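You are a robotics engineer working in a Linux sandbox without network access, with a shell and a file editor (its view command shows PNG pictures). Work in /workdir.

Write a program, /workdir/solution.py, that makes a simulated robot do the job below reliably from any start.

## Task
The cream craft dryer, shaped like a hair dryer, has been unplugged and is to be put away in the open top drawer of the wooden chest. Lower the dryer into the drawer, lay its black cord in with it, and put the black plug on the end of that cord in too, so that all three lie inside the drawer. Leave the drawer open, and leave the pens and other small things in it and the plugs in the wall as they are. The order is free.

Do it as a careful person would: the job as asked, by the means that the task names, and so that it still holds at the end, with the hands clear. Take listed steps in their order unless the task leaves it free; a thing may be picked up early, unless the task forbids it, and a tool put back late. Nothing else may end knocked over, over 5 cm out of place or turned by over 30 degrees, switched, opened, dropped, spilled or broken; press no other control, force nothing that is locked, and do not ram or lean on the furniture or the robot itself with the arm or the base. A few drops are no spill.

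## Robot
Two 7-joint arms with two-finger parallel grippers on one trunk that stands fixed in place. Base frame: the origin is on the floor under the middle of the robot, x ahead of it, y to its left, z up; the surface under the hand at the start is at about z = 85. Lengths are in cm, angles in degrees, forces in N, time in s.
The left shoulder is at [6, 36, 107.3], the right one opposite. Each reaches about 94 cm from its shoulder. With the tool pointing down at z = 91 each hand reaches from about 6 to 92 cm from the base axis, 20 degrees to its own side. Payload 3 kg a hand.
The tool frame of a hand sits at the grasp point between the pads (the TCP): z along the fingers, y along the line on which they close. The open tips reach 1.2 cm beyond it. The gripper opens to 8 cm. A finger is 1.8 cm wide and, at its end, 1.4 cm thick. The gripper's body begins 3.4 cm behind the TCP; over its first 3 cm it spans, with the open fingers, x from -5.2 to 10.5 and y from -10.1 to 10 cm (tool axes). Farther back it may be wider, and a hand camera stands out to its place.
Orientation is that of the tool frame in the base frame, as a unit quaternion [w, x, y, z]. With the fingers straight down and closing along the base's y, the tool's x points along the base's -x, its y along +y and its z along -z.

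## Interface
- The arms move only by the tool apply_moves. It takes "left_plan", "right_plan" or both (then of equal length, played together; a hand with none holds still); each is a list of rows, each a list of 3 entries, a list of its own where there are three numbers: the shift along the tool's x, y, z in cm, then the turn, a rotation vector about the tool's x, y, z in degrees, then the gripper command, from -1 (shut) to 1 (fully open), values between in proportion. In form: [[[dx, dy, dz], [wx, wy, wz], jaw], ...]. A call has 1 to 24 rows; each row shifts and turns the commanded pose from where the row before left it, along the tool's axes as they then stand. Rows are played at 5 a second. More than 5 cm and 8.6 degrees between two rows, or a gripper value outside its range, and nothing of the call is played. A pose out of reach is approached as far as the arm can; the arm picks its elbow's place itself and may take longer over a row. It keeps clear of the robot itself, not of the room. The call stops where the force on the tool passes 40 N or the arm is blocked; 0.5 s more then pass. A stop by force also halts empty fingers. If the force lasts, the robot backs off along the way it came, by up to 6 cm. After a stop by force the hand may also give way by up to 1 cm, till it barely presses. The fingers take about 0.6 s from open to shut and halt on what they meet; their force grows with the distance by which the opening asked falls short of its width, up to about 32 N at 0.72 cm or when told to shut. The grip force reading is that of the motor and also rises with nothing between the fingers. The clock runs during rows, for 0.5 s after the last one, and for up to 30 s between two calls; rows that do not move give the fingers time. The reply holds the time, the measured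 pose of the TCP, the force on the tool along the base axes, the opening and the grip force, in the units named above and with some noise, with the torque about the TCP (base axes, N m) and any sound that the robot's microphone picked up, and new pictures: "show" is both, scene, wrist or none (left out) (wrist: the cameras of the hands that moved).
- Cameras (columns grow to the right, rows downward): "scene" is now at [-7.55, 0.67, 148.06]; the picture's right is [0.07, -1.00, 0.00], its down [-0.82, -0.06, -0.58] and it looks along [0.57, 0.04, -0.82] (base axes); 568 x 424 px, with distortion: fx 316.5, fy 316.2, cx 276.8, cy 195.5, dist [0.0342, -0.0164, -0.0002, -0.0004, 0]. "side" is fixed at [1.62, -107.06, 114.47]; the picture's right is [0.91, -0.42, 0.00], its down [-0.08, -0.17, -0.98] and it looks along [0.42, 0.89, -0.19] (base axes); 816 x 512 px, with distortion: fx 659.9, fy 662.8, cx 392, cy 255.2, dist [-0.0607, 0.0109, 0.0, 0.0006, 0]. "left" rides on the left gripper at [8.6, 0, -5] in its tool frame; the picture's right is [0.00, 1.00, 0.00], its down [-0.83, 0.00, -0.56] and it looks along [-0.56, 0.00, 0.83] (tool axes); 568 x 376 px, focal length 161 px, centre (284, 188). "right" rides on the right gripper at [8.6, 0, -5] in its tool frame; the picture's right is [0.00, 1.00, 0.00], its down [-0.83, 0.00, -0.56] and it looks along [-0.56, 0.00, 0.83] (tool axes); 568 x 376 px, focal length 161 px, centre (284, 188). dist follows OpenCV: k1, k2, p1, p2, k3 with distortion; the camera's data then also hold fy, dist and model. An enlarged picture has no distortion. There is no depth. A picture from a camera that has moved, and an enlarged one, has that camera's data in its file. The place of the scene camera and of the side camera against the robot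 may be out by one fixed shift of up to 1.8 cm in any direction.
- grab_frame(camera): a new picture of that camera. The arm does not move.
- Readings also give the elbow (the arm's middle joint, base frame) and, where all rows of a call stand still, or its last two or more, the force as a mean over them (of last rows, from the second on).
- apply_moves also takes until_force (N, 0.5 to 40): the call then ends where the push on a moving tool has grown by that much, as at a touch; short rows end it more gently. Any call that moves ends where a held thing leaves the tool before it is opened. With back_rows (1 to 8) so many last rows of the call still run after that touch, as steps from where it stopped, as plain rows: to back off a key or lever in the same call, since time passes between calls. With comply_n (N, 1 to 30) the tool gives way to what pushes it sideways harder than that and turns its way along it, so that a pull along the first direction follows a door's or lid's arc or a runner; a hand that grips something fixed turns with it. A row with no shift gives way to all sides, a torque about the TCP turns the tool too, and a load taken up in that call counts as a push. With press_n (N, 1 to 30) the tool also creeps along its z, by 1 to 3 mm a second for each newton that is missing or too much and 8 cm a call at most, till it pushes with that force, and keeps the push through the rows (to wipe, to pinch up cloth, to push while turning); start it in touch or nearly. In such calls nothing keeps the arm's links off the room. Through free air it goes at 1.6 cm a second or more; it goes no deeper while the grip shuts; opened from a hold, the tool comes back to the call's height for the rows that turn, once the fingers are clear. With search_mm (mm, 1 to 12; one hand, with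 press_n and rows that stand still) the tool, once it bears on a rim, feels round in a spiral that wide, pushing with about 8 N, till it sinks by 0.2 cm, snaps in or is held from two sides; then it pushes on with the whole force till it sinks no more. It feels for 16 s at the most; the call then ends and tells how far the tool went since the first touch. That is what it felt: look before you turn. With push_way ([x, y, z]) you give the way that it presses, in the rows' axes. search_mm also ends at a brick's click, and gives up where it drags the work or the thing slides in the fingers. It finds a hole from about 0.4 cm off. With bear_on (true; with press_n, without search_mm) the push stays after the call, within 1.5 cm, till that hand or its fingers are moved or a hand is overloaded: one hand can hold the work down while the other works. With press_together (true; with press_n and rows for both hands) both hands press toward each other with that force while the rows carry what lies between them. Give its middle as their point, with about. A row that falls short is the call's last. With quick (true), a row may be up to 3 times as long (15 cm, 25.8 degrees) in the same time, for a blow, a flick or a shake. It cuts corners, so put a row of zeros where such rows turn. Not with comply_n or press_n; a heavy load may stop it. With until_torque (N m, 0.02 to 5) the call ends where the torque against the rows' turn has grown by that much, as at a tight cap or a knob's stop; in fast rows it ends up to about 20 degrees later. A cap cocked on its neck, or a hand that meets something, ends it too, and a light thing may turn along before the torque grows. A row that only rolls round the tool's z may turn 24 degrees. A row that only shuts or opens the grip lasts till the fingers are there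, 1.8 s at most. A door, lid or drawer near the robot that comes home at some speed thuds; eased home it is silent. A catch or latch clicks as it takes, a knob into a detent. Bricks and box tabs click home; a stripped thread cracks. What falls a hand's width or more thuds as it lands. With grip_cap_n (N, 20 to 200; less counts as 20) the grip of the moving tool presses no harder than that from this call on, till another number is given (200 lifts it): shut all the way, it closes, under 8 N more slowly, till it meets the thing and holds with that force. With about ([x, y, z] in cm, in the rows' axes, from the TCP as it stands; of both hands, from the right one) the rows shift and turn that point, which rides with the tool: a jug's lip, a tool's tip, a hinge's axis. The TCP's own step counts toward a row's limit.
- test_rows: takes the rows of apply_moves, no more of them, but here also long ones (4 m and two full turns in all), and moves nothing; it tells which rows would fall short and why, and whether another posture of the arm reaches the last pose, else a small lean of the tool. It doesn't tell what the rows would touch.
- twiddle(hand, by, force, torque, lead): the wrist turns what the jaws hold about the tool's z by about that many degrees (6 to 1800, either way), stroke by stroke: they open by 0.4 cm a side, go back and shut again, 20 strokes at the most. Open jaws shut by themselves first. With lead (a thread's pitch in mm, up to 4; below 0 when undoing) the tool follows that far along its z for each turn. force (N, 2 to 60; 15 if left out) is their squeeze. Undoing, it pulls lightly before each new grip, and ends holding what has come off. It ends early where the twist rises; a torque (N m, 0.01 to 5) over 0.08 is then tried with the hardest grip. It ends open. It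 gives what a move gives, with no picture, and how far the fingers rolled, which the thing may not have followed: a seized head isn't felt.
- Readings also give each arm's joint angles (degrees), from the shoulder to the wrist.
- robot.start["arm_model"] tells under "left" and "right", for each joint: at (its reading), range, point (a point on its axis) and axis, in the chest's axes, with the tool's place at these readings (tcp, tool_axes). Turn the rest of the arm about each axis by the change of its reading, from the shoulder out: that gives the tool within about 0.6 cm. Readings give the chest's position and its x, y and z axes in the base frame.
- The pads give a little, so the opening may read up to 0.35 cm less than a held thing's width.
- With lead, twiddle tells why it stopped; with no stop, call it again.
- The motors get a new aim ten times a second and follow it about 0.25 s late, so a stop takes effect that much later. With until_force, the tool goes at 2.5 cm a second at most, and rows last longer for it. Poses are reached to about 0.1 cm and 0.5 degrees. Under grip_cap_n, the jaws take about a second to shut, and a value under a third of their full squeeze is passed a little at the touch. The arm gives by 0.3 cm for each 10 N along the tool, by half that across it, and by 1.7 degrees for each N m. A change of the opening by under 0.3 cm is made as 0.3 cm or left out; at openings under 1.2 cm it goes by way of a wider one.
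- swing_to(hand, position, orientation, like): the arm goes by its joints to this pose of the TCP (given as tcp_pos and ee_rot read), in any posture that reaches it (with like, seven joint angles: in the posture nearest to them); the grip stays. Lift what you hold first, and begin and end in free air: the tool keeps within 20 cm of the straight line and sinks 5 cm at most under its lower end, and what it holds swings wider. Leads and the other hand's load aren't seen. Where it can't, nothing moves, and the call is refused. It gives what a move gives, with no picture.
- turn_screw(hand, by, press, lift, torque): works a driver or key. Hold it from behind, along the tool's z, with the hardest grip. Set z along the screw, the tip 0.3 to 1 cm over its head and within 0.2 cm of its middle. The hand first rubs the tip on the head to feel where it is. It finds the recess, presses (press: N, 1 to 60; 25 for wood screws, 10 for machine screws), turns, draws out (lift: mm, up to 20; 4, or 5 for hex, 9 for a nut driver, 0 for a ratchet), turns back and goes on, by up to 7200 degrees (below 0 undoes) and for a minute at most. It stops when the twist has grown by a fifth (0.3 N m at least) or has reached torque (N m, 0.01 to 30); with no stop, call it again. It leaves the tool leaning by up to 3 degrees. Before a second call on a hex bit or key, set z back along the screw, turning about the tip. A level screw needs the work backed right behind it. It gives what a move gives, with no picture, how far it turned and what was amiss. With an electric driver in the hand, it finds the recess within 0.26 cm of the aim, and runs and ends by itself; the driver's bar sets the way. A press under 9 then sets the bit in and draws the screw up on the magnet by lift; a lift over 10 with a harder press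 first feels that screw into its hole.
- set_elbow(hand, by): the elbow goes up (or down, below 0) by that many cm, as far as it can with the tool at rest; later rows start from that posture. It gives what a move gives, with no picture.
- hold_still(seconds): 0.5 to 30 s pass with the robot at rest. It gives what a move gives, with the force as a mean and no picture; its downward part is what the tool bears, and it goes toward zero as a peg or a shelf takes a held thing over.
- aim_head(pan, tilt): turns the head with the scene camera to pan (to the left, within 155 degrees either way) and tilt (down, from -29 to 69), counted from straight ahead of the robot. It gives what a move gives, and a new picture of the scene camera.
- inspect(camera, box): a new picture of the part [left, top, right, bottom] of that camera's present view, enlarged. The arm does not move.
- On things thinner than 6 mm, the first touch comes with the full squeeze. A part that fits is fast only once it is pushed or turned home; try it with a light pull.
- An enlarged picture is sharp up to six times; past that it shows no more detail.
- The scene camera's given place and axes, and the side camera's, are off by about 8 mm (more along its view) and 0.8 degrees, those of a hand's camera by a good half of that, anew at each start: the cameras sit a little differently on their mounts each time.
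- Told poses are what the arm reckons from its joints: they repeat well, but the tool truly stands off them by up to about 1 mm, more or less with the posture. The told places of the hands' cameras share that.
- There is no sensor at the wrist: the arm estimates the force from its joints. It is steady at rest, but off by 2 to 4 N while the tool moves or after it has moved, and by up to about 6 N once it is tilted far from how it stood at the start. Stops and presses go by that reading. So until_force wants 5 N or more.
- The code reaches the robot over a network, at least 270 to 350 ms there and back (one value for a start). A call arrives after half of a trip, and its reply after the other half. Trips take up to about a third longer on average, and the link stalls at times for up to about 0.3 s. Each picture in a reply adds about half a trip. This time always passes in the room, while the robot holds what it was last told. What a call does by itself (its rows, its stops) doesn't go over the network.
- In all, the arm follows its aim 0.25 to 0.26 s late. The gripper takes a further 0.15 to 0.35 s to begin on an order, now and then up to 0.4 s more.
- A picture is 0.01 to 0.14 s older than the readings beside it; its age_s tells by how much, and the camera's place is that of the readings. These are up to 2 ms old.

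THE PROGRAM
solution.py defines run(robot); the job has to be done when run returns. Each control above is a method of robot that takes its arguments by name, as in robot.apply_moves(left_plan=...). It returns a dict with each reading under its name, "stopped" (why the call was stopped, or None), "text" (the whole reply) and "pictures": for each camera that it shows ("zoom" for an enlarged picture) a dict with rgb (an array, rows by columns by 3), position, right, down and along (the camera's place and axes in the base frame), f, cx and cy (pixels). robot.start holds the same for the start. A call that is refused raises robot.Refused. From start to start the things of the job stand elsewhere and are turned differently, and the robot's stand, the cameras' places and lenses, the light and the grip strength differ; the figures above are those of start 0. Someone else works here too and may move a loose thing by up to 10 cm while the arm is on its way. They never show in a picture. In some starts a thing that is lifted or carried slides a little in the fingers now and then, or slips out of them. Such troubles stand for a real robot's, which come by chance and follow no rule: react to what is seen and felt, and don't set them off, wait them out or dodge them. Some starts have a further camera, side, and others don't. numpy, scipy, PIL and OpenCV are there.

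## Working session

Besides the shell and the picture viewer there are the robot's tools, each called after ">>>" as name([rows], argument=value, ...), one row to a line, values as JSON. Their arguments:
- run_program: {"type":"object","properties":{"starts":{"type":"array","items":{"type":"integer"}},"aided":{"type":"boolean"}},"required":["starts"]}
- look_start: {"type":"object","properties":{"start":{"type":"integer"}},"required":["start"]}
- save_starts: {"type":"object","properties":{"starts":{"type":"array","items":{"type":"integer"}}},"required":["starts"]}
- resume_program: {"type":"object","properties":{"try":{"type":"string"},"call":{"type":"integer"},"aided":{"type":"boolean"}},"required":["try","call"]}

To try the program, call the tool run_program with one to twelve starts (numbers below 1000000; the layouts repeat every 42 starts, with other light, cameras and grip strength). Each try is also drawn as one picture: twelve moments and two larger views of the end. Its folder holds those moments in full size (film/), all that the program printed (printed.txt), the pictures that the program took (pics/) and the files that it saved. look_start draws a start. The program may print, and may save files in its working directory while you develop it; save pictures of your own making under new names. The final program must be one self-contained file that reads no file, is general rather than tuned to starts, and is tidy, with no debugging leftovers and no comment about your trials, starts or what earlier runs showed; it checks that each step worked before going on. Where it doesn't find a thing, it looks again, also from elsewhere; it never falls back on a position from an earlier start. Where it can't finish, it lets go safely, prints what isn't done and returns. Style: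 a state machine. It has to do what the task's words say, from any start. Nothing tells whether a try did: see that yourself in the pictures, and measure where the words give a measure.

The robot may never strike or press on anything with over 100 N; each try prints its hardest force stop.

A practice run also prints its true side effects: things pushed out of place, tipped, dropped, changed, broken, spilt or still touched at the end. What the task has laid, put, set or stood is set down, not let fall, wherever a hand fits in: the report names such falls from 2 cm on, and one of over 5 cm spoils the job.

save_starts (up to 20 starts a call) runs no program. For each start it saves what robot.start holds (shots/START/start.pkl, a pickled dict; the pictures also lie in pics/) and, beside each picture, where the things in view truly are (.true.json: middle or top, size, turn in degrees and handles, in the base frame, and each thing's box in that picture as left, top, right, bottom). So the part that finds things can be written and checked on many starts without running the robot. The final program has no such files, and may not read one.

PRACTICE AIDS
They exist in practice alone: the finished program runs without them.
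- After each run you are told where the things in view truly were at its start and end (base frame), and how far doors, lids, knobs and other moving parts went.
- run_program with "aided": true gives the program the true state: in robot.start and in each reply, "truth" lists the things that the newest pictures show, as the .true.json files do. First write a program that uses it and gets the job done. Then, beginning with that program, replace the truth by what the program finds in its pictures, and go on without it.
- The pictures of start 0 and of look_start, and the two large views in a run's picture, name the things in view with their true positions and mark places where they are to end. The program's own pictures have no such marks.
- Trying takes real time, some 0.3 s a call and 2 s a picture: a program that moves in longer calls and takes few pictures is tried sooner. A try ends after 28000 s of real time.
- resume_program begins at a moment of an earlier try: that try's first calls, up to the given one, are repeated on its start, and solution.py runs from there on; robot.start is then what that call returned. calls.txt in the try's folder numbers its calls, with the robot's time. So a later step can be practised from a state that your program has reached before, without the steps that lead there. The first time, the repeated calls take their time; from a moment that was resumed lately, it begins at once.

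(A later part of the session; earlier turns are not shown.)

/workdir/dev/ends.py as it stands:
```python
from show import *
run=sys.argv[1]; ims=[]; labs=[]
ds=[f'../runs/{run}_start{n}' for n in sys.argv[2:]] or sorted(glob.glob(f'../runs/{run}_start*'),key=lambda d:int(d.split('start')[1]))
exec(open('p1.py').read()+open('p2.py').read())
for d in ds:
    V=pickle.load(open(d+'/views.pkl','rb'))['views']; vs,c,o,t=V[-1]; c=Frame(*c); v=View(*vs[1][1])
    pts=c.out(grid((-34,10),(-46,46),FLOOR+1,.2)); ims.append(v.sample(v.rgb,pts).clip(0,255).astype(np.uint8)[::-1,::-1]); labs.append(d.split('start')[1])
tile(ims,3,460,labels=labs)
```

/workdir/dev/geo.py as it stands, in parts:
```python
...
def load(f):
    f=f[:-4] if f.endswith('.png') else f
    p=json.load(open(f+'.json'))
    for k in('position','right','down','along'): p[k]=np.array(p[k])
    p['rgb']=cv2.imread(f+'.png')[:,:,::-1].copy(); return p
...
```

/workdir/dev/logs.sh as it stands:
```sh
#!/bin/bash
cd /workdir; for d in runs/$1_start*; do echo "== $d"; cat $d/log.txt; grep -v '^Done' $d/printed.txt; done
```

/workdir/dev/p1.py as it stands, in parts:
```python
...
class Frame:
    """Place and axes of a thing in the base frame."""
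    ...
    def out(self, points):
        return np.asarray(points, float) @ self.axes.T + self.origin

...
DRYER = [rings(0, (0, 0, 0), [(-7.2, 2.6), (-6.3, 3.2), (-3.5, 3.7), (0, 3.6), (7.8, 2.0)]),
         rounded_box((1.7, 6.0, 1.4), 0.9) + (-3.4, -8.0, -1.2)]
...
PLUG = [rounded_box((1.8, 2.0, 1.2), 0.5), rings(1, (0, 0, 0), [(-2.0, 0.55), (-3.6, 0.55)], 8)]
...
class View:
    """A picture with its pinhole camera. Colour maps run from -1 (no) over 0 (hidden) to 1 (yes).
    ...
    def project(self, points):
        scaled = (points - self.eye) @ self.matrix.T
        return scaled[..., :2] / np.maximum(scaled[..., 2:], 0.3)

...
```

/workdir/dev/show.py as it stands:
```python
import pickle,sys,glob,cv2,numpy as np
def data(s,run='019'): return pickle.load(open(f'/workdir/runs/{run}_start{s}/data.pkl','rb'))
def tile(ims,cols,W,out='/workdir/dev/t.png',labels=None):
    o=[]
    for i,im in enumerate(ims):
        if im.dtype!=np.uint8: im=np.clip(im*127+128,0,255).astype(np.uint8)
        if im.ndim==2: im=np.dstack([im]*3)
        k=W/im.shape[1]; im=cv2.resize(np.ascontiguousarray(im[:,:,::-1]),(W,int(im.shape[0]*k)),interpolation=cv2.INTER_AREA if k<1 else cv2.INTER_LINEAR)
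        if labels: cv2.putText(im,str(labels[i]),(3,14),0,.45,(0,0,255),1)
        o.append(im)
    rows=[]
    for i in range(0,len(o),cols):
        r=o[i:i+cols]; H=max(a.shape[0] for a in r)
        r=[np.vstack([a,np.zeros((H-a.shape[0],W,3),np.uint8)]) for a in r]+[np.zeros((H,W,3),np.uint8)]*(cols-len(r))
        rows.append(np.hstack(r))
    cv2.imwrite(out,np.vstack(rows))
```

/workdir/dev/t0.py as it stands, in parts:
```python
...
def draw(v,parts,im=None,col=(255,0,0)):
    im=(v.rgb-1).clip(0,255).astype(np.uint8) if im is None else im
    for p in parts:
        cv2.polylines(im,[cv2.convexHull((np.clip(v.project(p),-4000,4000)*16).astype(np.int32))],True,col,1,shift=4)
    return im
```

>>> run_program(starts=[2,3,4,5,8,9,11,14,15,17], aided=true)

```text
start 2: the program ran to its end; ended at 250 s after 85 calls; force stops 0; side effects: dryer was dropped, not set down; dryer plug was dropped, not set down; craft dryer was let fall 20 cm into its place; craft dryer plug was let fall 17 cm into its place; picture: runs/034_start2/film.png
truly, at the start (base frame, cm): craft dryer middle [82.5, -15.1, 90.9], turned 0.0 degrees; top craft chest drawer inside top [54.2, 10.0, 63.6], turned -90.0 degrees; craft dryer cord middle [73.1, 2.5, 87.1]; craft dryer plug middle [78.8, 23.9, 86.9], turned 99.0 degrees; light box power button middle [68.8, -24.5, 87.2], slid to -0.0 (shut 0.0, open 0.2); dryer switch middle [78.8, -17.8, 91.5], slid to 0.0 (shut 0.0, open 1.4); rubber stamp middle [70.0, 50.0, 88.9], turned 0.0 degrees; desk lamp middle [85.9, 40.0, 107.8], turned -90.0 degrees; light box middle [82.8, -8.0, 86.1], turned -90.0 degrees; desk lamp switch middle [93.1, 35.3, 87.2], slid to -0.0 (shut 0.0, open 0.2); art brush middle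 [66.3, 18.5, 64.0], turned -89.0 degrees; eraser middle [56.9, -17.1, 64.1], turned -91.0 degrees; eraser middle [65.8, 42.0, 64.1], turned -61.0 degrees; top craft chest drawer middle [47.5, 10.0, 68.1], slid to 30.0 (shut 0.0, open 39.3); highlighter middle [66.1, -5.3, 64.4], turned -95.0 degrees
truly, at the end (base frame, cm): craft dryer middle [56.8, -19.0, 65.9], turned -96.0 degrees; top craft chest drawer inside top [54.2, 10.0, 63.6], turned -90.0 degrees; craft dryer cord middle [60.2, 15.6, 64.9]; craft dryer plug middle [51.1, 37.8, 65.9], turned 80.0 degrees
truly, parts that move: light box power button slides from 0 (shut) to 2 (open) mm: -0 at the start, -0 to -0 on the way, -0 at the end; dryer switch slides from 0 (shut) to 14 (open) mm: 0 at the start, 0 to 7.8 on the way, 7.8 at the end; desk lamp switch slides from 0 (shut) to 2 (open) mm: -0 at the start, -0 to -0 on the way, -0 at the end; top craft chest drawer slides from 0 (shut) to 393 (open) mm: 300 at the start, 300 to 300.1 on the way, 300.1 at the end; desk fan vanes turns from 0 (shut) to 180 (open) degrees: 0 at the start, 0 to 0 on the way, 0 at the end; desk fan speed dial turns from 0 (shut) to 120 (open) degrees: 0 at the start, 0 to 0 on the way, 0 at the end
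Not done. Not seen inside the drawer: cord, dryer, plug

start 3: the program ran to its end; ended at 235 s after 91 calls; force stops 0; side effects: dryer was dropped, not set down; craft dryer was let fall 22 cm into its place; picture: runs/034_start3/film.png
truly, at the start (base frame, cm): craft dryer middle [77.5, -10.1, 90.9], turned 0.0 degrees; top craft chest drawer inside top [49.2, 15.0, 63.6], turned -90.0 degrees; craft dryer cord middle [58.2, 4.8, 84.9]; craft dryer plug middle [58.6, 25.4, 87.0], turned 161.0 degrees; light box power button middle [63.8, -19.5, 87.2], slid to -0.0 (shut 0.0, open 0.2); dryer switch middle [73.8, -12.8, 91.5], slid to 0.0 (shut 0.0, open 1.4); rubber stamp middle [65.0, 55.0, 88.9], turned 0.0 degrees; light box middle [77.8, -3.0, 86.1], turned -90.0 degrees; desk lamp middle [80.9, 45.0, 107.8], turned -90.0 degrees; desk lamp switch middle [88.1, 40.3, 87.2], slid to -0.0 (shut 0.0, open 0.2); eraser middle [51.9, -12.1, 64.1], turned -91.0 degrees; highlighter middle [61.1, -0.3, 64.4], turned -95.0 degrees; light box cord middle [100.0, -14.0, 87.8]; light box plug middle [103.8, -19.0, 100.0], turned -90.0 degrees; eraser middle [60.8, 47.0, 64.1], turned -61.0 degrees; pencil middle [40.5, 36.2, 63.9], turned -121.0 degrees
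truly, at the end (base frame, cm): craft dryer middle [49.1, -8.2, 67.2], turned -1.0 degrees; top craft chest drawer inside top [49.2, 15.0, 63.6], turned -90.0 degrees; craft dryer cord middle [37.6, 10.6, 64.2]; craft dryer plug middle [47.9, 38.0, 65.6], turned -147.0 degrees; rubber stamp middle [65.0, 55.0, 88.9], turned 0.0 degrees
truly, parts that move: light box power button slides from 0 (shut) to 2 (open) mm: -0 at the start, -0 to -0 on the way, -0 at the end; dryer switch slides from 0 (shut) to 14 (open) mm: 0 at the start, 0 to 0 on the way, 0 at the end; desk lamp switch slides from 0 (shut) to 2 (open) mm: -0 at the start, -0 to -0 on the way, -0 at the end; top craft chest drawer slides from 0 (shut) to 393 (open) mm: 300 at the start, 300 to 300.2 on the way, 300.1 at the end
Done: the dryer, its cord and its plug lie inside the drawer.

start 4: the program ran to its end; ended at 146 s after 60 calls; force stops 0; side effects: dryer plug was dropped, not set down; craft dryer plug was let fall 28 cm into its place; picture: runs/034_start4/film.png
truly, at the start (base frame, cm): craft dryer middle [77.5, -5.1, 90.9], turned 0.0 degrees; top craft chest drawer inside top [49.2, 20.0, 63.6], turned -90.0 degrees; craft dryer cord middle [56.4, 3.4, 81.4]; craft dryer plug middle [56.4, 33.6, 86.9], turned -14.0 degrees; light box power button middle [63.8, -14.5, 87.2], slid to -0.0 (shut 0.0, open 0.2); dryer switch middle [73.8, -7.8, 91.5], slid to 0.0 (shut 0.0, open 1.4); light box middle [77.8, 2.0, 86.1], turned -90.0 degrees; desk fan vanes middle [81.1, -49.0, 111.5], turned to 0.0 degrees (shut 0.0, open 180.0); desk fan speed dial middle [78.3, -49.0, 89.7], turned to 0.0 degrees (shut 0.0, open 120.0); light box plug middle [103.8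, -14.0, 100.0], turned -90.0 degrees; desk fan middle [85.3, -49.0, 104.9], turned -90.0 degrees; light box cord middle [100.0, -9.0, 87.8]; rubber stamp middle [65.0, 60.0, 88.9], turned 0.0 degrees
truly, at the end (base frame, cm): craft dryer middle [49.5, -2.6, 67.2], turned 1.0 degrees; top craft chest drawer inside top [49.2, 20.0, 63.6], turned -90.0 degrees; craft dryer cord middle [36.9, 7.8, 64.8]; craft dryer plug middle [36.6, 42.3, 66.3], turned 149.0 degrees; rubber stamp middle [65.0, 60.0, 88.9], turned 0.0 degrees; pencil middle [34.8, 42.6, 63.9], turned -132.0 degrees
truly, parts that move: light box power button slides from 0 (shut) to 2 (open) mm: -0 at the start, -0 to -0 on the way, -0 at the end; dryer switch slides from 0 (shut) to 14 (open) mm: 0 at the start, 0 to 0 on the way, 0 at the end; desk fan vanes turns from 0 (shut) to 180 (open) degrees: 0 at the start, 0 to 0 on the way, 0 at the end; desk fan speed dial turns from 0 (shut) to 120 (open) degrees: 0 at the start, 0 to 0 on the way, 0 at the end; top craft chest drawer slides from 0 (shut) to 393 (open) mm: 300 at the start, 300 to 300 on the way, 300 at the end; desk lamp switch slides from 0 (shut) to 2 (open) mm: -0 at the start, -0 to -0 on the way, -0 at the end
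Done: the dryer, its cord and its plug lie inside the drawer.

start 5: the program ran to its end; ended at 233 s after 86 calls; force stops 0; side effects: dryer was dropped, not set down; craft dryer was let fall 21 cm into its place; picture: runs/034_start5/film.png
truly, at the start (base frame, cm): craft dryer middle [77.5, -10.1, 90.9], turned 0.0 degrees; top craft chest drawer inside top [49.2, 15.0, 63.6], turned -90.0 degrees; craft dryer cord middle [58.3, 4.6, 85.1]; craft dryer plug middle [59.8, 24.8, 87.1], turned 165.0 degrees; dryer switch middle [73.8, -12.8, 91.5], slid to 0.0 (shut 0.0, open 1.4); light box power button middle [63.8, -19.5, 87.2], slid to -0.0 (shut 0.0, open 0.2); light box middle [77.8, -3.0, 86.1], turned -90.0 degrees; rubber stamp middle [65.0, 55.0, 88.9], turned 0.0 degrees; light box plug middle [103.8, -19.0, 100.0], turned -90.0 degrees; desk lamp middle [80.9, 45.0, 107.8], turned -90.0 degrees; light box cord middle [100.0, -14.0, 87.8]; desk fan vanes middle [81.1, -54.0, 111.5], turned to 0.0 degrees (shut 0.0, open 180.0); desk lamp switch middle [88.1, 40.3, 87.2], slid to -0.0 (shut 0.0, open 0.2); top craft chest drawer middle [42.5, 15.0, 68.1], slid to 30.0 (shut 0.0, open 39.3)
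truly, at the end (base frame, cm): craft dryer middle [42.1, -9.8, 65.9], turned -170.0 degrees; top craft chest drawer inside top [49.2, 15.0, 63.6], turned -90.0 degrees; craft dryer cord middle [53.1, 8.3, 65.3]; craft dryer plug middle [51.8, 38.0, 65.6], turned -125.0 degrees; rubber stamp middle [65.0, 55.0, 88.9], turned 0.0 degrees
truly, parts that move: dryer switch slides from 0 (shut) to 14 (open) mm: 0 at the start, 0 to 0 on the way, -0 at the end; light box power button slides from 0 (shut) to 2 (open) mm: -0 at the start, -0 to -0 on the way, -0 at the end; desk fan vanes turns from 0 (shut) to 180 (open) degrees: 0 at the start, 0 to 0 on the way, 0 at the end; desk lamp switch slides from 0 (shut) to 2 (open) mm: -0 at the start, -0 to -0 on the way, -0 at the end; top craft chest drawer slides from 0 (shut) to 393 (open) mm: 300 at the start, 300 to 300.3 on the way, 300.3 at the end; middle craft chest drawer slides from 0 (shut) to 393 (open) mm: 0 at the start, 0 to 0 on the way, 0 at the end
Not done. Not seen inside the drawer: cord, dryer

start 8: the program ran to its end; ended at 247 s after 93 calls; force stops 0; side effects: dryer was dropped, not set down; craft dryer was let fall 26 cm into its place; picture: runs/034_start8/film.png
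truly, at the start (base frame, cm): craft dryer middle [77.5, -10.1, 90.9], turned 0.0 degrees; top craft chest drawer inside top [49.2, 15.0, 63.6], turned -90.0 degrees; craft dryer cord middle [66.4, 6.9, 87.0]; craft dryer plug middle [74.5, 26.5, 86.9], turned 138.0 degrees; light box power button middle [63.8, -19.5, 87.2], slid to -0.0 (shut 0.0, open 0.2); dryer switch middle [73.8, -12.8, 91.5], slid to 0.0 (shut 0.0, open 1.4); light box middle [77.8, -3.0, 86.1], turned -90.0 degrees; eraser middle [51.9, -12.1, 64.1], turned -91.0 degrees; rubber stamp middle [65.0, 55.0, 88.9], turned 0.0 degrees; highlighter middle [61.1, -0.3, 64.4], turned -95.0 degrees
truly, at the end (base frame, cm): craft dryer middle [36.8, 6.7, 65.9], turned 142.0 degrees; top craft chest drawer inside top [49.2, 15.0, 63.6], turned -90.0 degrees; craft dryer cord middle [43.7, 19.6, 66.9]; craft dryer plug middle [50.9, 39.8, 65.5], turned 118.0 degrees; rubber stamp middle [65.0, 55.0, 88.9], turned 0.0 degrees
truly, parts that move: light box power button slides from 0 (shut) to 2 (open) mm: -0 at the start, -0 to -0 on the way, -0 at the end; dryer switch slides from 0 (shut) to 14 (open) mm: 0 at the start, 0 to 0 on the way, -0 at the end; top craft chest drawer slides from 0 (shut) to 393 (open) mm: 300 at the start, 300 to 300.2 on the way, 300.2 at the end; desk lamp switch slides from 0 (shut) to 2 (open) mm: -0 at the start, -0 to -0 on the way, -0 at the end; middle craft chest drawer slides from 0 (shut) to 393 (open) mm: 0 at the start, 0 to 0 on the way, 0 at the end
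Done: the dryer, its cord and its plug lie inside the drawer.

start 9: the program ran to its end; ended at 267 s after 114 calls; force stops 2, the hardest at 40 N; side effects: dryer plug was dropped, not set down; craft dryer plug was let fall 37 cm into its place; picture: runs/034_start9/film.png
truly, at the start (base frame, cm): craft dryer middle [77.5, -10.1, 90.9], turned 0.0 degrees; top craft chest drawer inside top [49.2, 15.0, 63.6], turned -90.0 degrees; craft dryer cord middle [62.7, -2.1, 86.9]; craft dryer plug middle [76.8, 26.2, 87.0], turned -1.0 degrees; dryer switch middle [73.8, -12.8, 91.5], slid to 0.0 (shut 0.0, open 1.4); light box power button middle [63.8, -19.5, 87.2], slid to -0.0 (shut 0.0, open 0.2); light box middle [77.8, -3.0, 86.1], turned -90.0 degrees; rubber stamp middle [65.0, 55.0, 88.9], turned 0.0 degrees; desk lamp middle [80.9, 45.0, 107.8], turned -90.0 degrees; desk lamp switch middle [88.1, 40.3, 87.2], slid to -0.0 (shut 0.0, open 0.2); light box plug middle [103.8, -19.0, 100.0], turned -90.0 degrees
truly, at the end (base frame, cm): craft dryer middle [49.5, -7.3, 67.2], turned 2.0 degrees; top craft chest drawer inside top [49.2, 15.0, 63.6], turned -90.0 degrees; craft dryer cord middle [41.7, 2.6, 65.1]; craft dryer plug middle [55.3, 29.4, 65.6], turned 24.0 degrees; light box power button middle [63.8, -19.5, 87.2], slid to -0.0 (shut 0.0, open 0.2); rubber stamp middle [65.0, 55.0, 88.9], turned 0.0 degrees; top craft chest drawer middle [42.5, 15.0, 68.1], slid to 30.0 (shut 0.0, open 39.3); pencil middle [36.7, 36.0, 63.9], turned -152.0 degrees; dryer switch middle [45.9, -10.1, 67.9], slid to 0.0 (shut 0.0, open 1.4); light box middle [77.8, -3.0, 86.1], turned -90.0 degrees; desk lamp middle [80.9, 45.0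, 107.8], turned -90.0 degrees; art brush middle [61.3, 23.5, 64.0], turned -89.0 degrees; eraser middle [60.8, 47.0, 64.1], turned -61.0 degrees; eraser middle [51.9, -12.1, 64.1], turned -91.0 degrees; pencil middle [39.5, -2.8, 63.9], turned -99.0 degrees
truly, parts that move: dryer switch slides from 0 (shut) to 14 (open) mm: 0 at the start, 0 to 0 on the way, 0 at the end; light box power button slides from 0 (shut) to 2 (open) mm: -0 at the start, -0 to -0 on the way, -0 at the end; desk lamp switch slides from 0 (shut) to 2 (open) mm: -0 at the start, -0 to -0 on the way, -0 at the end; top craft chest drawer slides from 0 (shut) to 393 (open) mm: 300 at the start, 300 to 300 on the way, 300 at the end; middle craft chest drawer slides from 0 (shut) to 393 (open) mm: 0 at the start, 0 to 0 on the way, 0 at the end
Done: the dryer, its cord and its plug lie inside the drawer.

start 11: the program ran to its end; ended at 137 s after 61 calls; force stops 0; side effects: dryer plug was dropped, not set down; craft dryer plug was let fall 21 cm into its place; picture: runs/034_start11/film.png
truly, at the start (base frame, cm): craft dryer middle [77.5, -10.1, 90.9], turned 0.0 degrees; top craft chest drawer inside top [49.2, 15.0, 63.6], turned -90.0 degrees; craft dryer cord middle [57.4, 1.5, 82.2]; craft dryer plug middle [63.1, 28.6, 86.9], turned -91.0 degrees; dryer switch middle [73.8, -12.8, 91.5], slid to 0.0 (shut 0.0, open 1.4); light box power button middle [63.8, -19.5, 87.2], slid to -0.0 (shut 0.0, open 0.2); light box middle [77.8, -3.0, 86.1], turned -90.0 degrees; rubber stamp middle [65.0, 55.0, 88.9], turned 0.0 degrees; desk lamp middle [80.9, 45.0, 107.8], turned -90.0 degrees
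truly, at the end (base frame, cm): craft dryer middle [49.4, -8.1, 67.2], turned 2.0 degrees; top craft chest drawer inside top [49.2, 15.0, 63.6], turned -90.0 degrees; craft dryer cord middle [37.4, 8.5, 65.3]; craft dryer plug middle [45.7, 45.7, 65.6], turned -74.0 degrees; rubber stamp middle [65.0, 55.0, 88.9], turned 0.0 degrees; pencil middle [43.7, 42.2, 63.9], turned -119.0 degrees
truly, parts that move: dryer switch slides from 0 (shut) to 14 (open) mm: 0 at the start, 0 to 0 on the way, 0 at the end; light box power button slides from 0 (shut) to 2 (open) mm: -0 at the start, -0 to -0 on the way, -0 at the end; top craft chest drawer slides from 0 (shut) to 393 (open) mm: 300 at the start, 300 to 300 on the way, 300 at the end; desk lamp switch slides from 0 (shut) to 2 (open) mm: -0 at the start, -0 to -0 on the way, -0 at the end
Done: the dryer, its cord and its plug lie inside the drawer.

start 14: the program ran to its end; ended at 372 s after 131 calls; force stops 0; side effects: none; picture: runs/034_start14/film.png
truly, at the start (base frame, cm): craft dryer middle [77.5, -15.1, 90.9], turned 0.0 degrees; top craft chest drawer inside top [49.2, 10.0, 63.6], turned -90.0 degrees; craft dryer cord middle [57.3, -3.1, 83.5]; craft dryer plug middle [58.3, 14.9, 87.0], turned 169.0 degrees; light box power button middle [63.8, -24.5, 87.2], slid to -0.0 (shut 0.0, open 0.2); dryer switch middle [73.8, -17.8, 91.5], slid to 0.0 (shut 0.0, open 1.4); rubber stamp middle [65.0, 50.0, 88.9], turned 0.0 degrees; light box middle [77.8, -8.0, 86.1], turned -90.0 degrees; desk lamp middle [80.9, 40.0, 107.8], turned -90.0 degrees; desk lamp switch middle [88.1, 35.3, 87.2], slid to -0.0 (shut 0.0, open 0.2)
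truly, at the end (base frame, cm): craft dryer middle [44.5, -23.6, 65.9], turned -124.0 degrees; top craft chest drawer inside top [49.0, 10.0, 63.6], turned -90.0 degrees; craft dryer cord middle [54.6, 5.8, 65.2]; craft dryer plug middle [46.8, 36.5, 65.7], turned -75.0 degrees; rubber stamp middle [65.0, 50.0, 88.9], turned 0.0 degrees
truly, parts that move: light box power button slides from 0 (shut) to 2 (open) mm: -0 at the start, -0 to -0 on the way, -0 at the end; dryer switch slides from 0 (shut) to 14 (open) mm: 0 at the start, 0 to 0 on the way, -0 at the end; desk lamp switch slides from 0 (shut) to 2 (open) mm: -0 at the start, -0 to -0 on the way, -0 at the end; top craft chest drawer slides from 0 (shut) to 393 (open) mm: 300 at the start, 300 to 301.7 on the way, 301.7 at the end
Done: the dryer, its cord and its plug lie inside the drawer.

start 15: the program ran to its end; ended at 344 s after 130 calls; force stops 1, the hardest at 40 N; side effects: dryer was dropped, not set down; craft dryer was let fall 23 cm into its place; picture: runs/034_start15/film.png
truly, at the start (base frame, cm): craft dryer middle [77.5, -10.1, 90.9], turned 0.0 degrees; top craft chest drawer inside top [49.2, 15.0, 63.6], turned -90.0 degrees; craft dryer cord middle [61.9, 3.8, 86.8]; craft dryer plug middle [75.7, 29.9, 87.1], turned -114.0 degrees; rubber stamp middle [65.0, 55.0, 88.9], turned 0.0 degrees; dryer switch middle [73.8, -12.8, 91.5], slid to 0.0 (shut 0.0, open 1.4); desk lamp middle [80.9, 45.0, 107.8], turned -90.0 degrees; light box middle [77.8, -3.0, 86.1], turned -90.0 degrees; eraser middle [60.8, 47.0, 64.1], turned -61.0 degrees; pencil middle [40.5, 36.2, 63.9], turned -121.0 degrees; art brush middle [61.3, 23.5, 64.0], turned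 -89.0 degrees
truly, at the end (base frame, cm): craft dryer middle [36.9, -3.0, 65.9], turned 170.0 degrees; top craft chest drawer inside top [49.2, 15.0, 63.6], turned -90.0 degrees; craft dryer cord middle [40.2, 11.9, 65.3]; craft dryer plug middle [48.8, 41.1, 65.6], turned -114.0 degrees; rubber stamp middle [65.0, 55.0, 88.9], turned 0.0 degrees
truly, parts that move: dryer switch slides from 0 (shut) to 14 (open) mm: 0 at the start, 0 to 0 on the way, -0 at the end; top craft chest drawer slides from 0 (shut) to 393 (open) mm: 300 at the start, 300 to 300.2 on the way, 300.2 at the end; desk lamp switch slides from 0 (shut) to 2 (open) mm: -0 at the start, -0 to -0 on the way, -0 at the end; light box power button slides from 0 (shut) to 2 (open) mm: -0 at the start, -0 to -0 on the way, -0 at the end; middle craft chest drawer slides from 0 (shut) to 393 (open) mm: 0 at the start, 0 to 0 on the way, 0 at the end
Done: the dryer, its cord and its plug lie inside the drawer.

start 17: the program ran to its end; ended at 140 s after 59 calls; force stops 0; side effects: dryer was dropped, not set down; craft dryer was let fall 20 cm into its place; picture: runs/034_start17/film.png
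truly, at the start (base frame, cm): craft dryer middle [77.5, -10.1, 90.9], turned 0.0 degrees; top craft chest drawer inside top [49.2, 15.0, 63.6], turned -90.0 degrees; craft dryer cord middle [60.5, 9.1, 86.2]; craft dryer plug middle [57.7, 34.9, 86.9], turned 141.0 degrees; dryer switch middle [73.8, -12.8, 91.5], slid to 0.0 (shut 0.0, open 1.4); light box power button middle [63.8, -19.5, 87.2], slid to -0.0 (shut 0.0, open 0.2); rubber stamp middle [65.0, 55.0, 88.9], turned 0.0 degrees; light box middle [77.8, -3.0, 86.1], turned -90.0 degrees; desk lamp middle [80.9, 45.0, 107.8], turned -90.0 degrees; desk lamp switch middle [88.1, 40.3, 87.2], slid to -0.0 (shut 0.0, open 0.2); desk fan vanes middle [81.1, -54.0, 111.5], turned to 0.0 degrees (shut 0.0, open 180.0); top craft chest drawer middle [42.5, 15.0, 68.1], slid to 30.0 (shut 0.0, open 39.3); pencil middle [40.5, 36.2, 63.9], turned -121.0 degrees; light box plug middle [103.8, -19.0, 100.0], turned -90.0 degrees; art brush middle [61.3, 23.5, 64.0], turned -89.0 degrees; eraser middle [60.8, 47.0, 64.1], turned -61.0 degrees
truly, at the end (base frame, cm): craft dryer middle [50.8, -14.1, 67.2], turned -61.0 degrees; top craft chest drawer inside top [49.2, 15.0, 63.6], turned -90.0 degrees; craft dryer cord middle [42.2, 17.6, 64.3]; craft dryer plug middle [49.6, 40.6, 65.5], turned 103.0 degrees; rubber stamp middle [65.0, 55.0, 88.9], turned 0.0 degrees
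truly, parts that move: dryer switch slides from 0 (shut) to 14 (open) mm: 0 at the start, 0 to 0 on the way, 0 at the end; light box power button slides from 0 (shut) to 2 (open) mm: -0 at the start, -0 to -0 on the way, -0 at the end; desk lamp switch slides from 0 (shut) to 2 (open) mm: -0 at the start, -0 to -0 on the way, -0 at the end; desk fan vanes turns from 0 (shut) to 180 (open) degrees: 0 at the start, 0 to 0 on the way, 0 at the end; top craft chest drawer slides from 0 (shut) to 393 (open) mm: 300 at the start, 300 to 300 on the way, 300 at the end
Done: the dryer, its cord and its plug lie inside the drawer.
```

```bash
cd /workdir/dev; ./logs.sh 034; rm -f t.png; python3 ends.py 034
```

```text
== runs/034_start11
  plug (7.8 14.1 1.8|-2 0 0) off [-0.2  0.  -0.1] w 3.56 
  dryer (22.4 -19.7 6.6|-1 10 0) off [0.2 0.  0.4] w 7.19 
  TEST DROP left LOWER 3 14 [-10.1  24.7   3.7]
  rel r (-6.8 -17.4 -15.6|1 10 -0)   pencil1 6.8 2;
  OUT OF REACH plug (-9.9 31.8 -18.5|32 0 25)
  d p SURVEY@13 p p TAKE_P@23 d d TAKE_D@30 CARRY@31 done LOWER@36 LOWER@37 SET_DO@44 p FIND@47 TAKE_P@49 p FIND@52 d FIND@54 CHECK@61 t=136
  END pencil1 6.8 2; cordtop 68.3 plug (-9.4 31.0 -19.4|) ok
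== runs/034_start14
  plug (3.3 4.7 1.8|-101 0 0) off [-0.  -0.1 -0.2] w 3.56 
  dryer (22.5 -20.3 6.6|0 10 0) off [0.  0.1 0.4] w 7.17 
  TEST DROP right CARRY 7 12 [  0.2 -17.3   9.5]
  rel l (-5.7 23.7 -18.8|-15 4 0)   eraser0 7.5 84; marker pen 3.0 45; highlighter 5.7 25;
  dryer (-5.5 -29.0 -17.0|92 34 -16) off [-10.4  -0.4   1.6] w 7.2 
  STOP 60 160.0 stopped in row 10 (right hand): the force on the tool change ('r', [-9.9, -28.0, -3.9], [-0.8, -1.1, -4.0], 7.2)
  rel r (-9.8 -27.9 -16.9|92 34 -16)   pencil1 1.9 3; eraser0 7.5 84; marker pen 3.0 45; highlighter 5.7 23;
  dryer (-9.5 -28.0 -16.7|86 10 -8) off [-10.3   0.7   2.1] w 7.14 
  STOP 78 217.8 stopped in row 9 (right hand): the force on the tool changed ('r', [-10.8, -27.5, -3.0], [-0.2, -1.1, -3.7], 7.11)
  rel r (-10.7 -27.5 -16.2|86 10 -8)   pencil1 1.9 3; eraser0 7.7 87; marker pen 3.0 45; highlighter 5.8 23;
  dryer (-10.2 -27.6 -16.7|82 6 0) off [-10.1   1.5   2.1] w 7.14 
  STOP 95 273.9 stopped in row 9 (right hand): the force on the tool changed ('r', [-11.9, -27.6, -1.0], [0.0, -0.4, -4.2], 7.11)
  rel r (-11.8 -27.4 -16.2|82 6 -0)   pencil1 1.9 3; eraser0 7.7 -88; marker pen 3.0 45; highlighter 5.8 23;
  dryer (-11.6 -27.3 -16.5|76 2 4) off [-10.    2.3   2.3] w 7.11 
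  STOP 113 334.1 stopped in row 12 (right hand): the force on the tool change ('r', [-11.8, -27.7, 3.5], [0.3, -0.3, -3.0], 6.8)
  rel r (-11.9 -27.6 -11.4|76 2 4)   pencil1 1.9 3; eraser0 8.3 -82; marker pen 3.9 45; highlighter 5.8 23;
  OUT OF REACH dryer (-14.7 -31.3 -16.8|57 -6 -16)
  d p SURVEY@13 p p TAKE_P@24 d d TAKE_D@31 done CARRY@37 d FIND@39 CARRY@40 LOWER@41 SET_DO@48 p FIND@51 d d TAKE_D@67 d FIND@69 d d TAKE_D@85 d FIND@87 d d TAKE_D@102 d FIND@104 d d TAKE_D@120 d FIND@122 TAKE_D@122 d FIND@124 CHECK@131 t=372
  END pencil1 1.9 3; eraser0 8.4 89; marker pen 3.9 45; highlighter 5.8 23; cordtop 67.3 plug (-8.2 26.3 -19.3|) ok
== runs/034_start15
  plug (20.8 14.8 2.3|-24 5 5) off [-0.1  0.1  0.2] w 3.61 
  dryer (22.8 -20.3 6.5|-0 10 0) off [ 0.2 -0.   0.3] w 7.17 
  TEST DROP right CARRY 10 12 [ -5.9 -17.3   9.2]
  rel l (-5.8 23.6 -19.2|-15 4 -0)   pencil0 0.5 3;
  dryer (-18.7 -11.0 -13.5|168 6 0) off [2.9 9.2 4.3] w 3.08 MISSED
  rel r (-18.7 -10.9 -13.2|167 6 -0)  
  dryer (-18.6 -11.5 -13.3|165 6 0) off [-0.2 11.3  5. ] w 0.0 MISSED
  rel r (-18.6 -11.3 -12.8|165 6 0)   pencil0 1.4 0;
  STOP 95 263.6 stopped in row 2 (right hand): the force on the tool passed  ('r', [-18.0, -12.9, -13.4], [0.3, -0.1, 5.8], 2.97)
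  dryer (-18.1 -13.5 -14.6|178 10 0) off [-0.3  9.7  3. ] w 2.97 MISSED
  rel r (-18.0 -13.0 -13.4|178 11 1)   pencil0 2.0 0;
  dryer (-18.0 -13.8 -14.1|179 10 0) off [-0.5  9.9  3.5] w 2.97 MISSED
  rel r (-17.9 -13.5 -13.4|179 10 1)   pencil0 2.4 0;
  OUT OF REACH dryer (-18.0 -13.5 -14.4|175 10 0)
  d p SURVEY@13 p p p p TAKE_P@31 d d TAKE_D@38 done CARRY@43 d FIND@45 CARRY@46 LOWER@47 SET_DO@54 p FIND@57 d d TAKE_D@72 d FIND@74 d d TAKE_D@85 d FIND@87 d d TAKE_D@102 d FIND@104 d d TAKE_D@119 d FIND@121 TAKE_D@121 d FIND@123 CHECK@130 t=344
  END pencil0 2.4 0; cordtop 68.1 plug (-6.0 25.8 -19.4|) ok
== runs/034_start17
  plug (2.9 20.3 1.9|50 0 0) off [ 0.6  0.8 -0.3] w 3.58 
  dryer (22.2 -19.8 6.4|-1 10 0) off [0.  0.  0.2] w 7.16 
  TEST DROP right LOWER 2 13 [-10.  -17.3   5. ]
  rel l (-4.7 24.7 -19.7|15 4 0)   eraser0 11.9 73; pencil0 5.2 -19;
  OUT OF REACH dryer (-0.2 -26.4 -16.3|-63 30 -16)
  d p SURVEY@13 p p TAKE_P@24 d d TAKE_D@31 CARRY@32 done LOWER@37 LOWER@38 SET_DO@45 p FIND@48 d FIND@50 TAKE_D@50 d FIND@52 CHECK@59 t=140
  END pencil1 0.7 3; eraser0 11.9 73; pencil0 5.2 -19; cordtop 65.5 plug (-5.7 25.7 -19.5|) ok
== runs/034_start2
  plug (19.3 14.7 1.9|9 10 0) off [ 0.7  0.1 -0.2] w 4.03 
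  dryer (22.4 -19.5 6.4|-0 10 0) off [0.1 0.  0.2] w 7.19 
  TEST DROP right CARRY 7 12 [  0.1 -17.3   9.4]
  d p SURVEY@13 p p TAKE_P@25 d d TAKE_D@32 done CARRY@38 !d !d !d !d d FIND@40 TAKE_D@42 !d !d d FIND@44 TAKE_D@47 d FIND@49 TAKE_D@51 d FIND@53 TAKE_D@55 !d !d !d !d d FIND@57 TAKE_D@59 d FIND@61 TAKE_D@63 d FIND@65 TAKE_D@67 d FIND@69 TAKE_D@71 d FIND@73 TAKE_D@76 d FIND@78 GIVE_U@85 t=250
  END highlighter 1.6 -1; pencil1 1.5 9; cordtop 66.6 plug (-9.0 28.4 -19.1|) OUTSIDE plug dryer cord
Not done. Not seen inside the drawer: cord, dryer, plug
== runs/034_start3
  plug (3.4 10.4 2.0|-111 0 0) off [-0.   0.2  0. ] w 3.6 
  dryer (22.3 -20.3 6.6|-1 10 0) off [ 0.2 -0.1  0.4] w 7.18 
  TEST DROP right CARRY 12 12 [-10.  -18.3   9. ]
  rel l (-6.0 23.8 -19.4|-15 4 -0)   highlighter 6.5 6; pencil0 6.7 21; marker pen 0.6 0;
  dryer (-1.2 -17.6 -16.9|-15 30 -8) off [-0.5  0.1  0.6] w 7.16 
  rel r (-6.0 -18.3 -16.2|0 16 0)   highlighter 6.5 6; pencil1 3.1 15; pencil0 6.7 21; marker pen 0.6 0;
  d p SURVEY@13 p p p p TAKE_P@32 d d TAKE_D@39 done CARRY@44 d FIND@46 CARRY@47 LOWER@48 SET_DO@55 p FIND@58 d d TAKE_D@73 CARRY@74 LOWER@75 SET_DO@82 d FIND@84 CHECK@91 t=235
  END highlighter 6.5 6; pencil1 3.1 15; pencil0 6.7 21; marker pen 0.6 0; cordtop 65.8 plug (-7.4 22.9 -19.4|) ok
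== runs/034_start4
  plug (1.2 13.2 1.8|-105 0 0) off [-0.3 -0.5 -0.1] w 3.56 
  dryer (22.3 -19.9 6.6|-1 10 0) off [0.1 0.  0.4] w 7.16 
  TEST DROP left CARRY 9 12 [-3.8 23.8  9.3]
  rel r (-5.8 -17.2 -17.1|0 10 0)   pencil1 5.9 -11;
  OUT OF REACH plug (-18.4 20.7 -19.4|-115 -10 -15)
  d p SURVEY@13 p p TAKE_P@25 d d TAKE_D@32 done CARRY@38 p FIND@41 CARRY@42 LOWER@43 SET_DO@48 TAKE_P@48 p FIND@51 d FIND@53 CHECK@60 t=146
  END pencil1 5.9 -11; cordtop 67.0 plug (-18.6 22.5 -18.7|) ok
== runs/034_start5
  plug (4.8 10.2 1.9|-103 0 0) off [ 0.  -0.1 -0.2] w 3.56 
  dryer (22.6 -19.6 6.5|-1 10 0) off [0.2 0.  0.3] w 7.16 
  TEST DROP right CARRY 11 12 [ -8.  -17.3   9. ]
  rel l (-5.5 23.7 -19.5|-15 4 -0)   pencil0 7.9 1;
  dryer (-18.0 -15.3 -16.5|173 6 0) off [1.2 9.9 2.3] w 7.13 
  STOP 62 190.3 stopped in row 12 (right hand): the force on the tool change ('r', [-10.3, -17.4, -9.4], [-5.8, 1.6, 0.1], 7.13)
  STOP 64 193.4 stopped in row 1 (right hand): the force on the tool changed ('r', [-10.2, -17.3, -9.5], [-2.3, 2.2, -0.6], 7.13)
  STOP 66 196.5 stopped in row 1 (right hand): the force on the tool changed ('r', [-10.0, -17.3, -9.8], [-6.2, 1.9, -1.8], 7.13)
  STOP 68 199.8 stopped in row 1 (right hand): the force on the tool changed ('r', [-9.8, -17.2, -10.0], [-6.5, -0.8, 1.5], 7.13)
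  STOP 70 203.0 stopped in row 1 (right hand): the force on the tool changed ('r', [-9.7, -17.3, -10.3], [-6.7, 3.3, -3.6], 7.13)
  STOP 72 206.4 stopped in row 1 (right hand): the force on the tool changed ('r', [-9.5, -17.2, -10.5], [-2.4, 1.7, -1.1], 7.13)
  STOP 74 209.5 stopped in row 1 (right hand): the force on the tool changed ('r', [-9.5, -17.2, -10.7], [-4.4, 0.8, 1.1], 7.13)
  STOP 76 212.8 stopped in row 2 (right hand): the force on the tool changed ('r', [-9.2, -17.1, -10.9], [-0.8, 1.0, -0.6], 7.13)
  STOP 78 215.9 stopped in row 1 (right hand): the force on the tool changed ('r', [-9.1, -17.2, -11.0], [-4.4, 1.5, -1.3], 7.13)
  rel r (-9.1 -17.2 -11.5|180 13 2)   pencil0 7.9 1;
  d p SURVEY@13 p p TAKE_P@25 d d TAKE_D@32 done CARRY@37 d FIND@39 CARRY@40 LOWER@41 SET_DO@48 p FIND@51 d d TAKE_D@60 CARRY@61 LOWER@63 LOWER@65 LOWER@67 LOWER@69 LOWER@71 LOWER@73 LOWER@75 LOWER@77 LOWER@79 GIVE_U@86 t=233
  END pencil0 7.9 1; eraser0 1.8 0; highlighter 0.9 -9; cordtop 69.4 plug (-3.3 23.5 -19.4|) OUTSIDE dryer cord
Not done. Not seen inside the drawer: cord, dryer
== runs/034_start8
  plug (19.7 12.1 1.8|48 0 0) off [ 0.4  0.5 -0.1] w 3.55 
  dryer (22.2 -19.9 6.5|-1 10 0) off [0.1 0.  0.3] w 7.17 
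  TEST DROP right CARRY 10 12 [ -6.  -17.2   9.2]
  rel l (-4.9 24.7 -19.6|15 4 -0)   pencil0 3.9 3;
  OUT OF REACH dryer (-15.5 -4.4 -16.3|-38 2 -4)
  d p SURVEY@13 p p TAKE_P@24 d d TAKE_D@31 done CARRY@36 d FIND@38 CARRY@39 LOWER@40 SET_DO@47 p FIND@50 d !d TAKE_D@57 d FIND@59 d !d TAKE_D@65 d FIND@67 d !d !d TAKE_D@73 d FIND@75 d !d TAKE_D@82 d FIND@84 TAKE_D@84 d FIND@86 CHECK@93 t=247
  END pencil0 3.9 3; cordtop 72.5 plug (-4.4 24.9 -19.5|) ok
== runs/034_start9
  plug (21.6 10.6 1.8|-90 0 0) off [-0.  -0.5 -0.2] w 3.56 
  dryer (22.3 -20.0 6.4|-0 10 0) off [0.2 0.1 0.2] w 7.16 
  TEST DROP left CARRY 10 12 [-6.  25.7  9.3]
  rel r (-6.0 -17.3 -16.5|1 10 -0)   pencil1 3.8 -31;
  plug (-8.7 23.0 -19.6|-21 0 0) off [-1.9 -0.2 -0.8] w 6.16 MISSED
  STOP 75 208.9 stopped in row 11 (right hand): the force on the tool passed ('l', [-9.6, -3.7, 19.9], [-0.8, 1.1, -3.8], 6.16)
  STOP 83 222.5 stopped in row 7 (right hand): the force on the tool passed  ('l', [-9.4, -1.2, 20.9], [0.0, 0.2, -0.1], 6.16)
  STOP 85 225.8 stopped in row 1 (left hand): the force on the tool changed  ('l', [-9.4, -1.5, 20.8], [-0.7, -0.1, 0.0], 6.16)
  OUT OF REACH plug (1.5 13.5 -18.0|-64 45 -15)
  d p SURVEY@13 p p TAKE_P@24 d d TAKE_D@31 done CARRY@36 p FIND@39 CARRY@40 LOWER@41 SET_DO@46 p p p p TAKE_P@69 !p !p p FIND@74 TAKE_P@78 !p p FIND@82 TAKE_P@88 p FIND@91 TAKE_P@96 p FIND@99 TAKE_P@101 p FIND@104 d FIND@106 CHECK@113 t=267
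  END pencil1 3.8 -31; marker pen 3.5 1; cordtop 68.1 plug (0.0 14.4 -19.4|) ok
```

View /workdir/runs/034_start9/film.png

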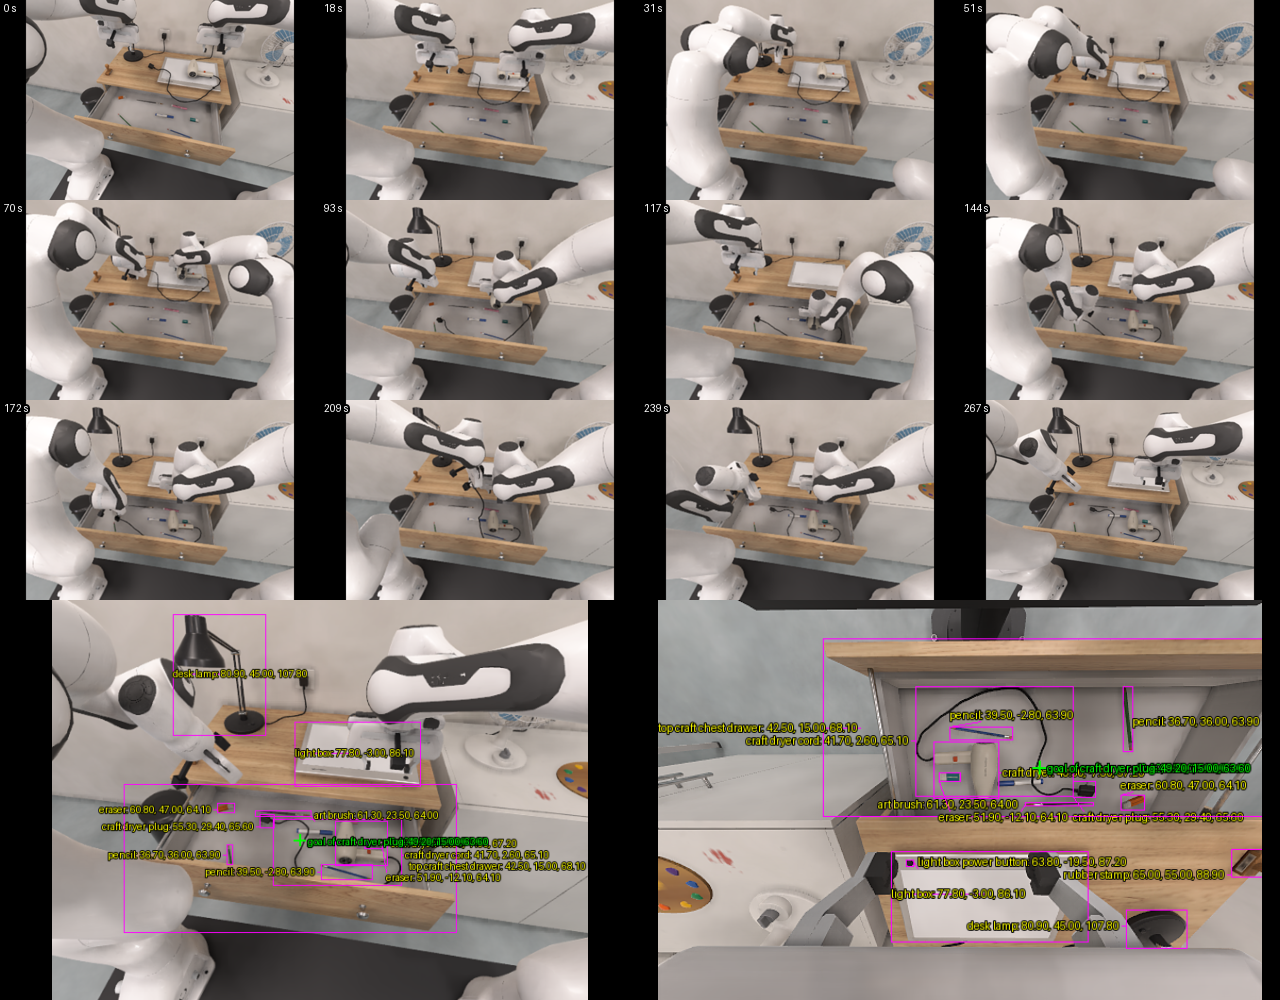

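View /workdir/runs/034_start2/film.png

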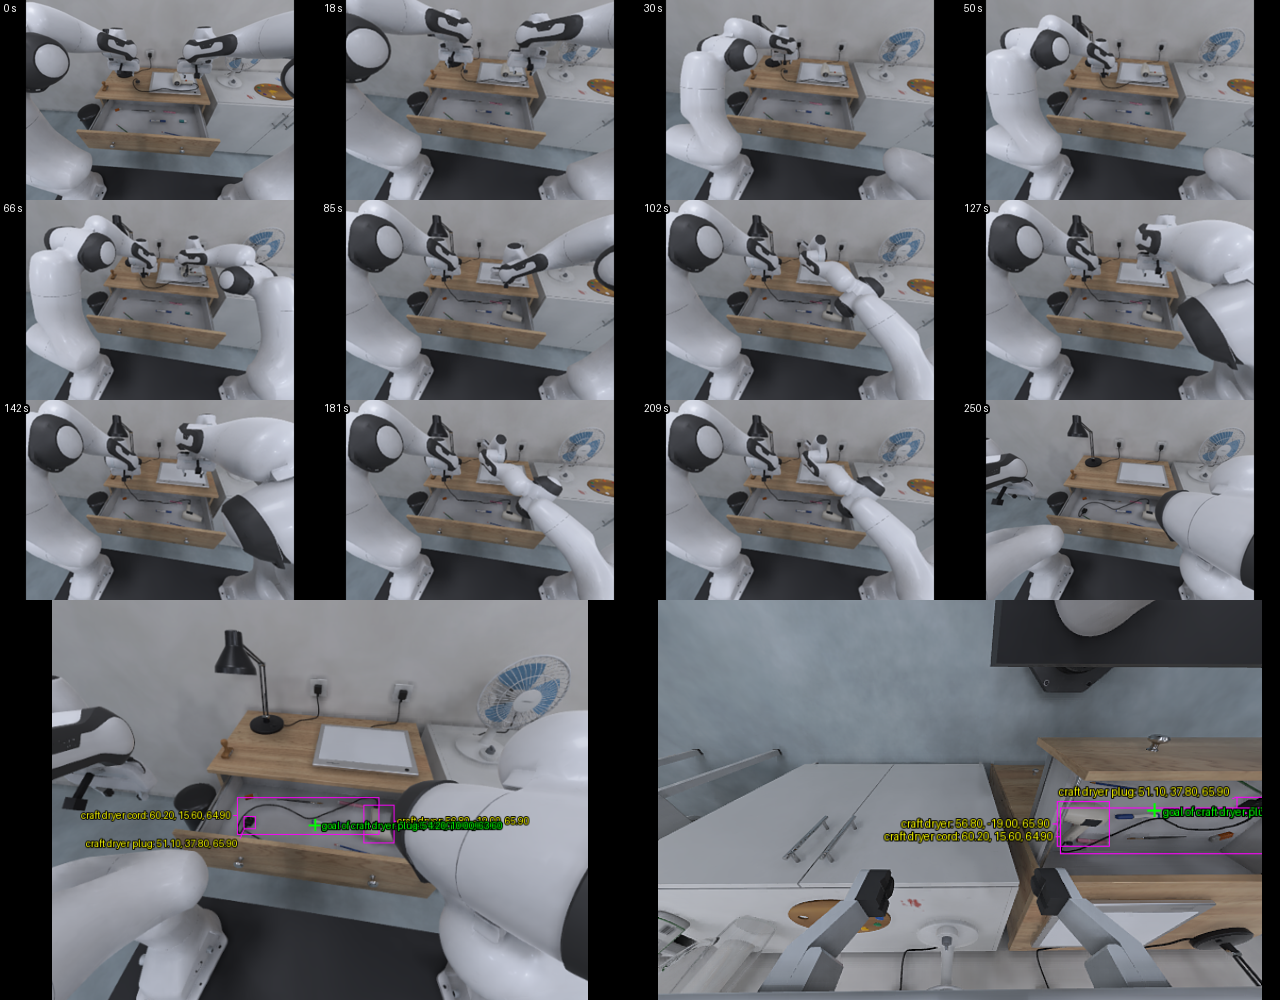

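```bash
cd /workdir/dev; cat > t17.py <<'E'
from t0 import *
ims=[];labs=[]
for arg in sys.argv[2:]:
    n,*calls=arg.split(':'); F=pickle.load(open(f'../runs/{sys.argv[1]}_start{n}/views.pkl','rb'))['fits']
    seen=set()
    for f in F:
        kind,call,vs,spot,res,T=f[:6]
        if str(call) in calls:
            v=View(*vs[-1]); r=res and Frame(*res)
            if (call,r is None) in seen: continue
            seen.add((call,r is None))
            im=draw(v,[r.out(p) for p in (PLUG if kind=='plug' else DRYER)] if r else [])
            cv2.circle(im,tuple(int(a) for a in v.project(spot)),3,(0,255,0),-1)
            ims.append(im); labs.append(f'{n}:{call} spot z {spot[2]:.0f} '+(f'fit {r.origin.round(1)}' if r else 'NO')); print(labs[-1],T and T['centre'])
tile(ims,3,480,labels=labs)
E
python3 - <<'E'
import pickle
for n in (2,8,15,9):
    print(n,[(f[0][0],f[1],f[4] is not None) for f in pickle.load(open(f'/workdir/runs/034_start{n}/views.pkl','rb'))['fits'] if f[1]>38])
E
```

```text
2 [('d', 40, False), ('d', 40, False), ('d', 40, False), ('d', 40, False), ('d', 40, True), ('d', 44, False), ('d', 44, False), ('d', 44, True), ('d', 49, True), ('d', 53, True), ('d', 57, False), ('d', 57, False), ('d', 57, False), ('d', 57, False), ('d', 57, True), ('d', 61, True), ('d', 65, True), ('d', 69, True), ('d', 73, True), ('d', 78, True)]
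8 [('p', 50, True), ('d', 54, True), ('d', 56, False), ('d', 59, True), ('d', 62, True), ('d', 64, False), ('d', 67, True), ('d', 70, True), ('d', 72, False), ('d', 72, False), ('d', 75, True), ('d', 79, True), ('d', 81, False), ('d', 84, True), ('d', 86, True)]
15 [('d', 45, True), ('p', 57, True), ('d', 61, True), ('d', 63, True), ('d', 74, True), ('d', 77, True), ('d', 79, True), ('d', 87, True), ('d', 91, True), ('d', 93, True), ('d', 104, True), ('d', 108, True), ('d', 110, True), ('d', 121, True), ('d', 123, True)]
9 [('p', 39, True), ('p', 50, True), ('p', 53, True), ('p', 58, True), ('p', 61, True), ('p', 72, False), ('p', 73, False), ('p', 74, True), ('p', 81, False), ('p', 82, True), ('p', 91, True), ('p', 99, True), ('p', 104, True), ('d', 106, True)]
```

```bash
cd /workdir/dev; rm -f t.png; python3 t17.py 034 2:40 8:54:56 15:45:61:63 9:58:61
```

```text
2:40 spot z 90 NO [56.4, -19.3, 66.0]
2:40 spot z 90 fit [101.6   8.   92.3] [56.4, -19.3, 66.0]
8:54 spot z 68 fit [40.  10.6 68.1] [36.8, 6.7, 65.9]
8:56 spot z 68 NO [36.8, 6.7, 65.9]
15:45 spot z 68 fit [35.7  4.7 70. ] [35.3, 0.1, 65.9]
15:61 spot z 68 fit [36.4  4.2 70.8] [35.3, 0.1, 65.9]
15:63 spot z 68 fit [36.2  3.8 71.4] [35.3, 0.1, 65.9]
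9:58 spot z 65 fit [46.5 37.7 65.2] [47.3, 37.6, 65.9]
9:61 spot z 65 fit [46.6 38.1 65.4] [47.4, 37.9, 65.7]
```

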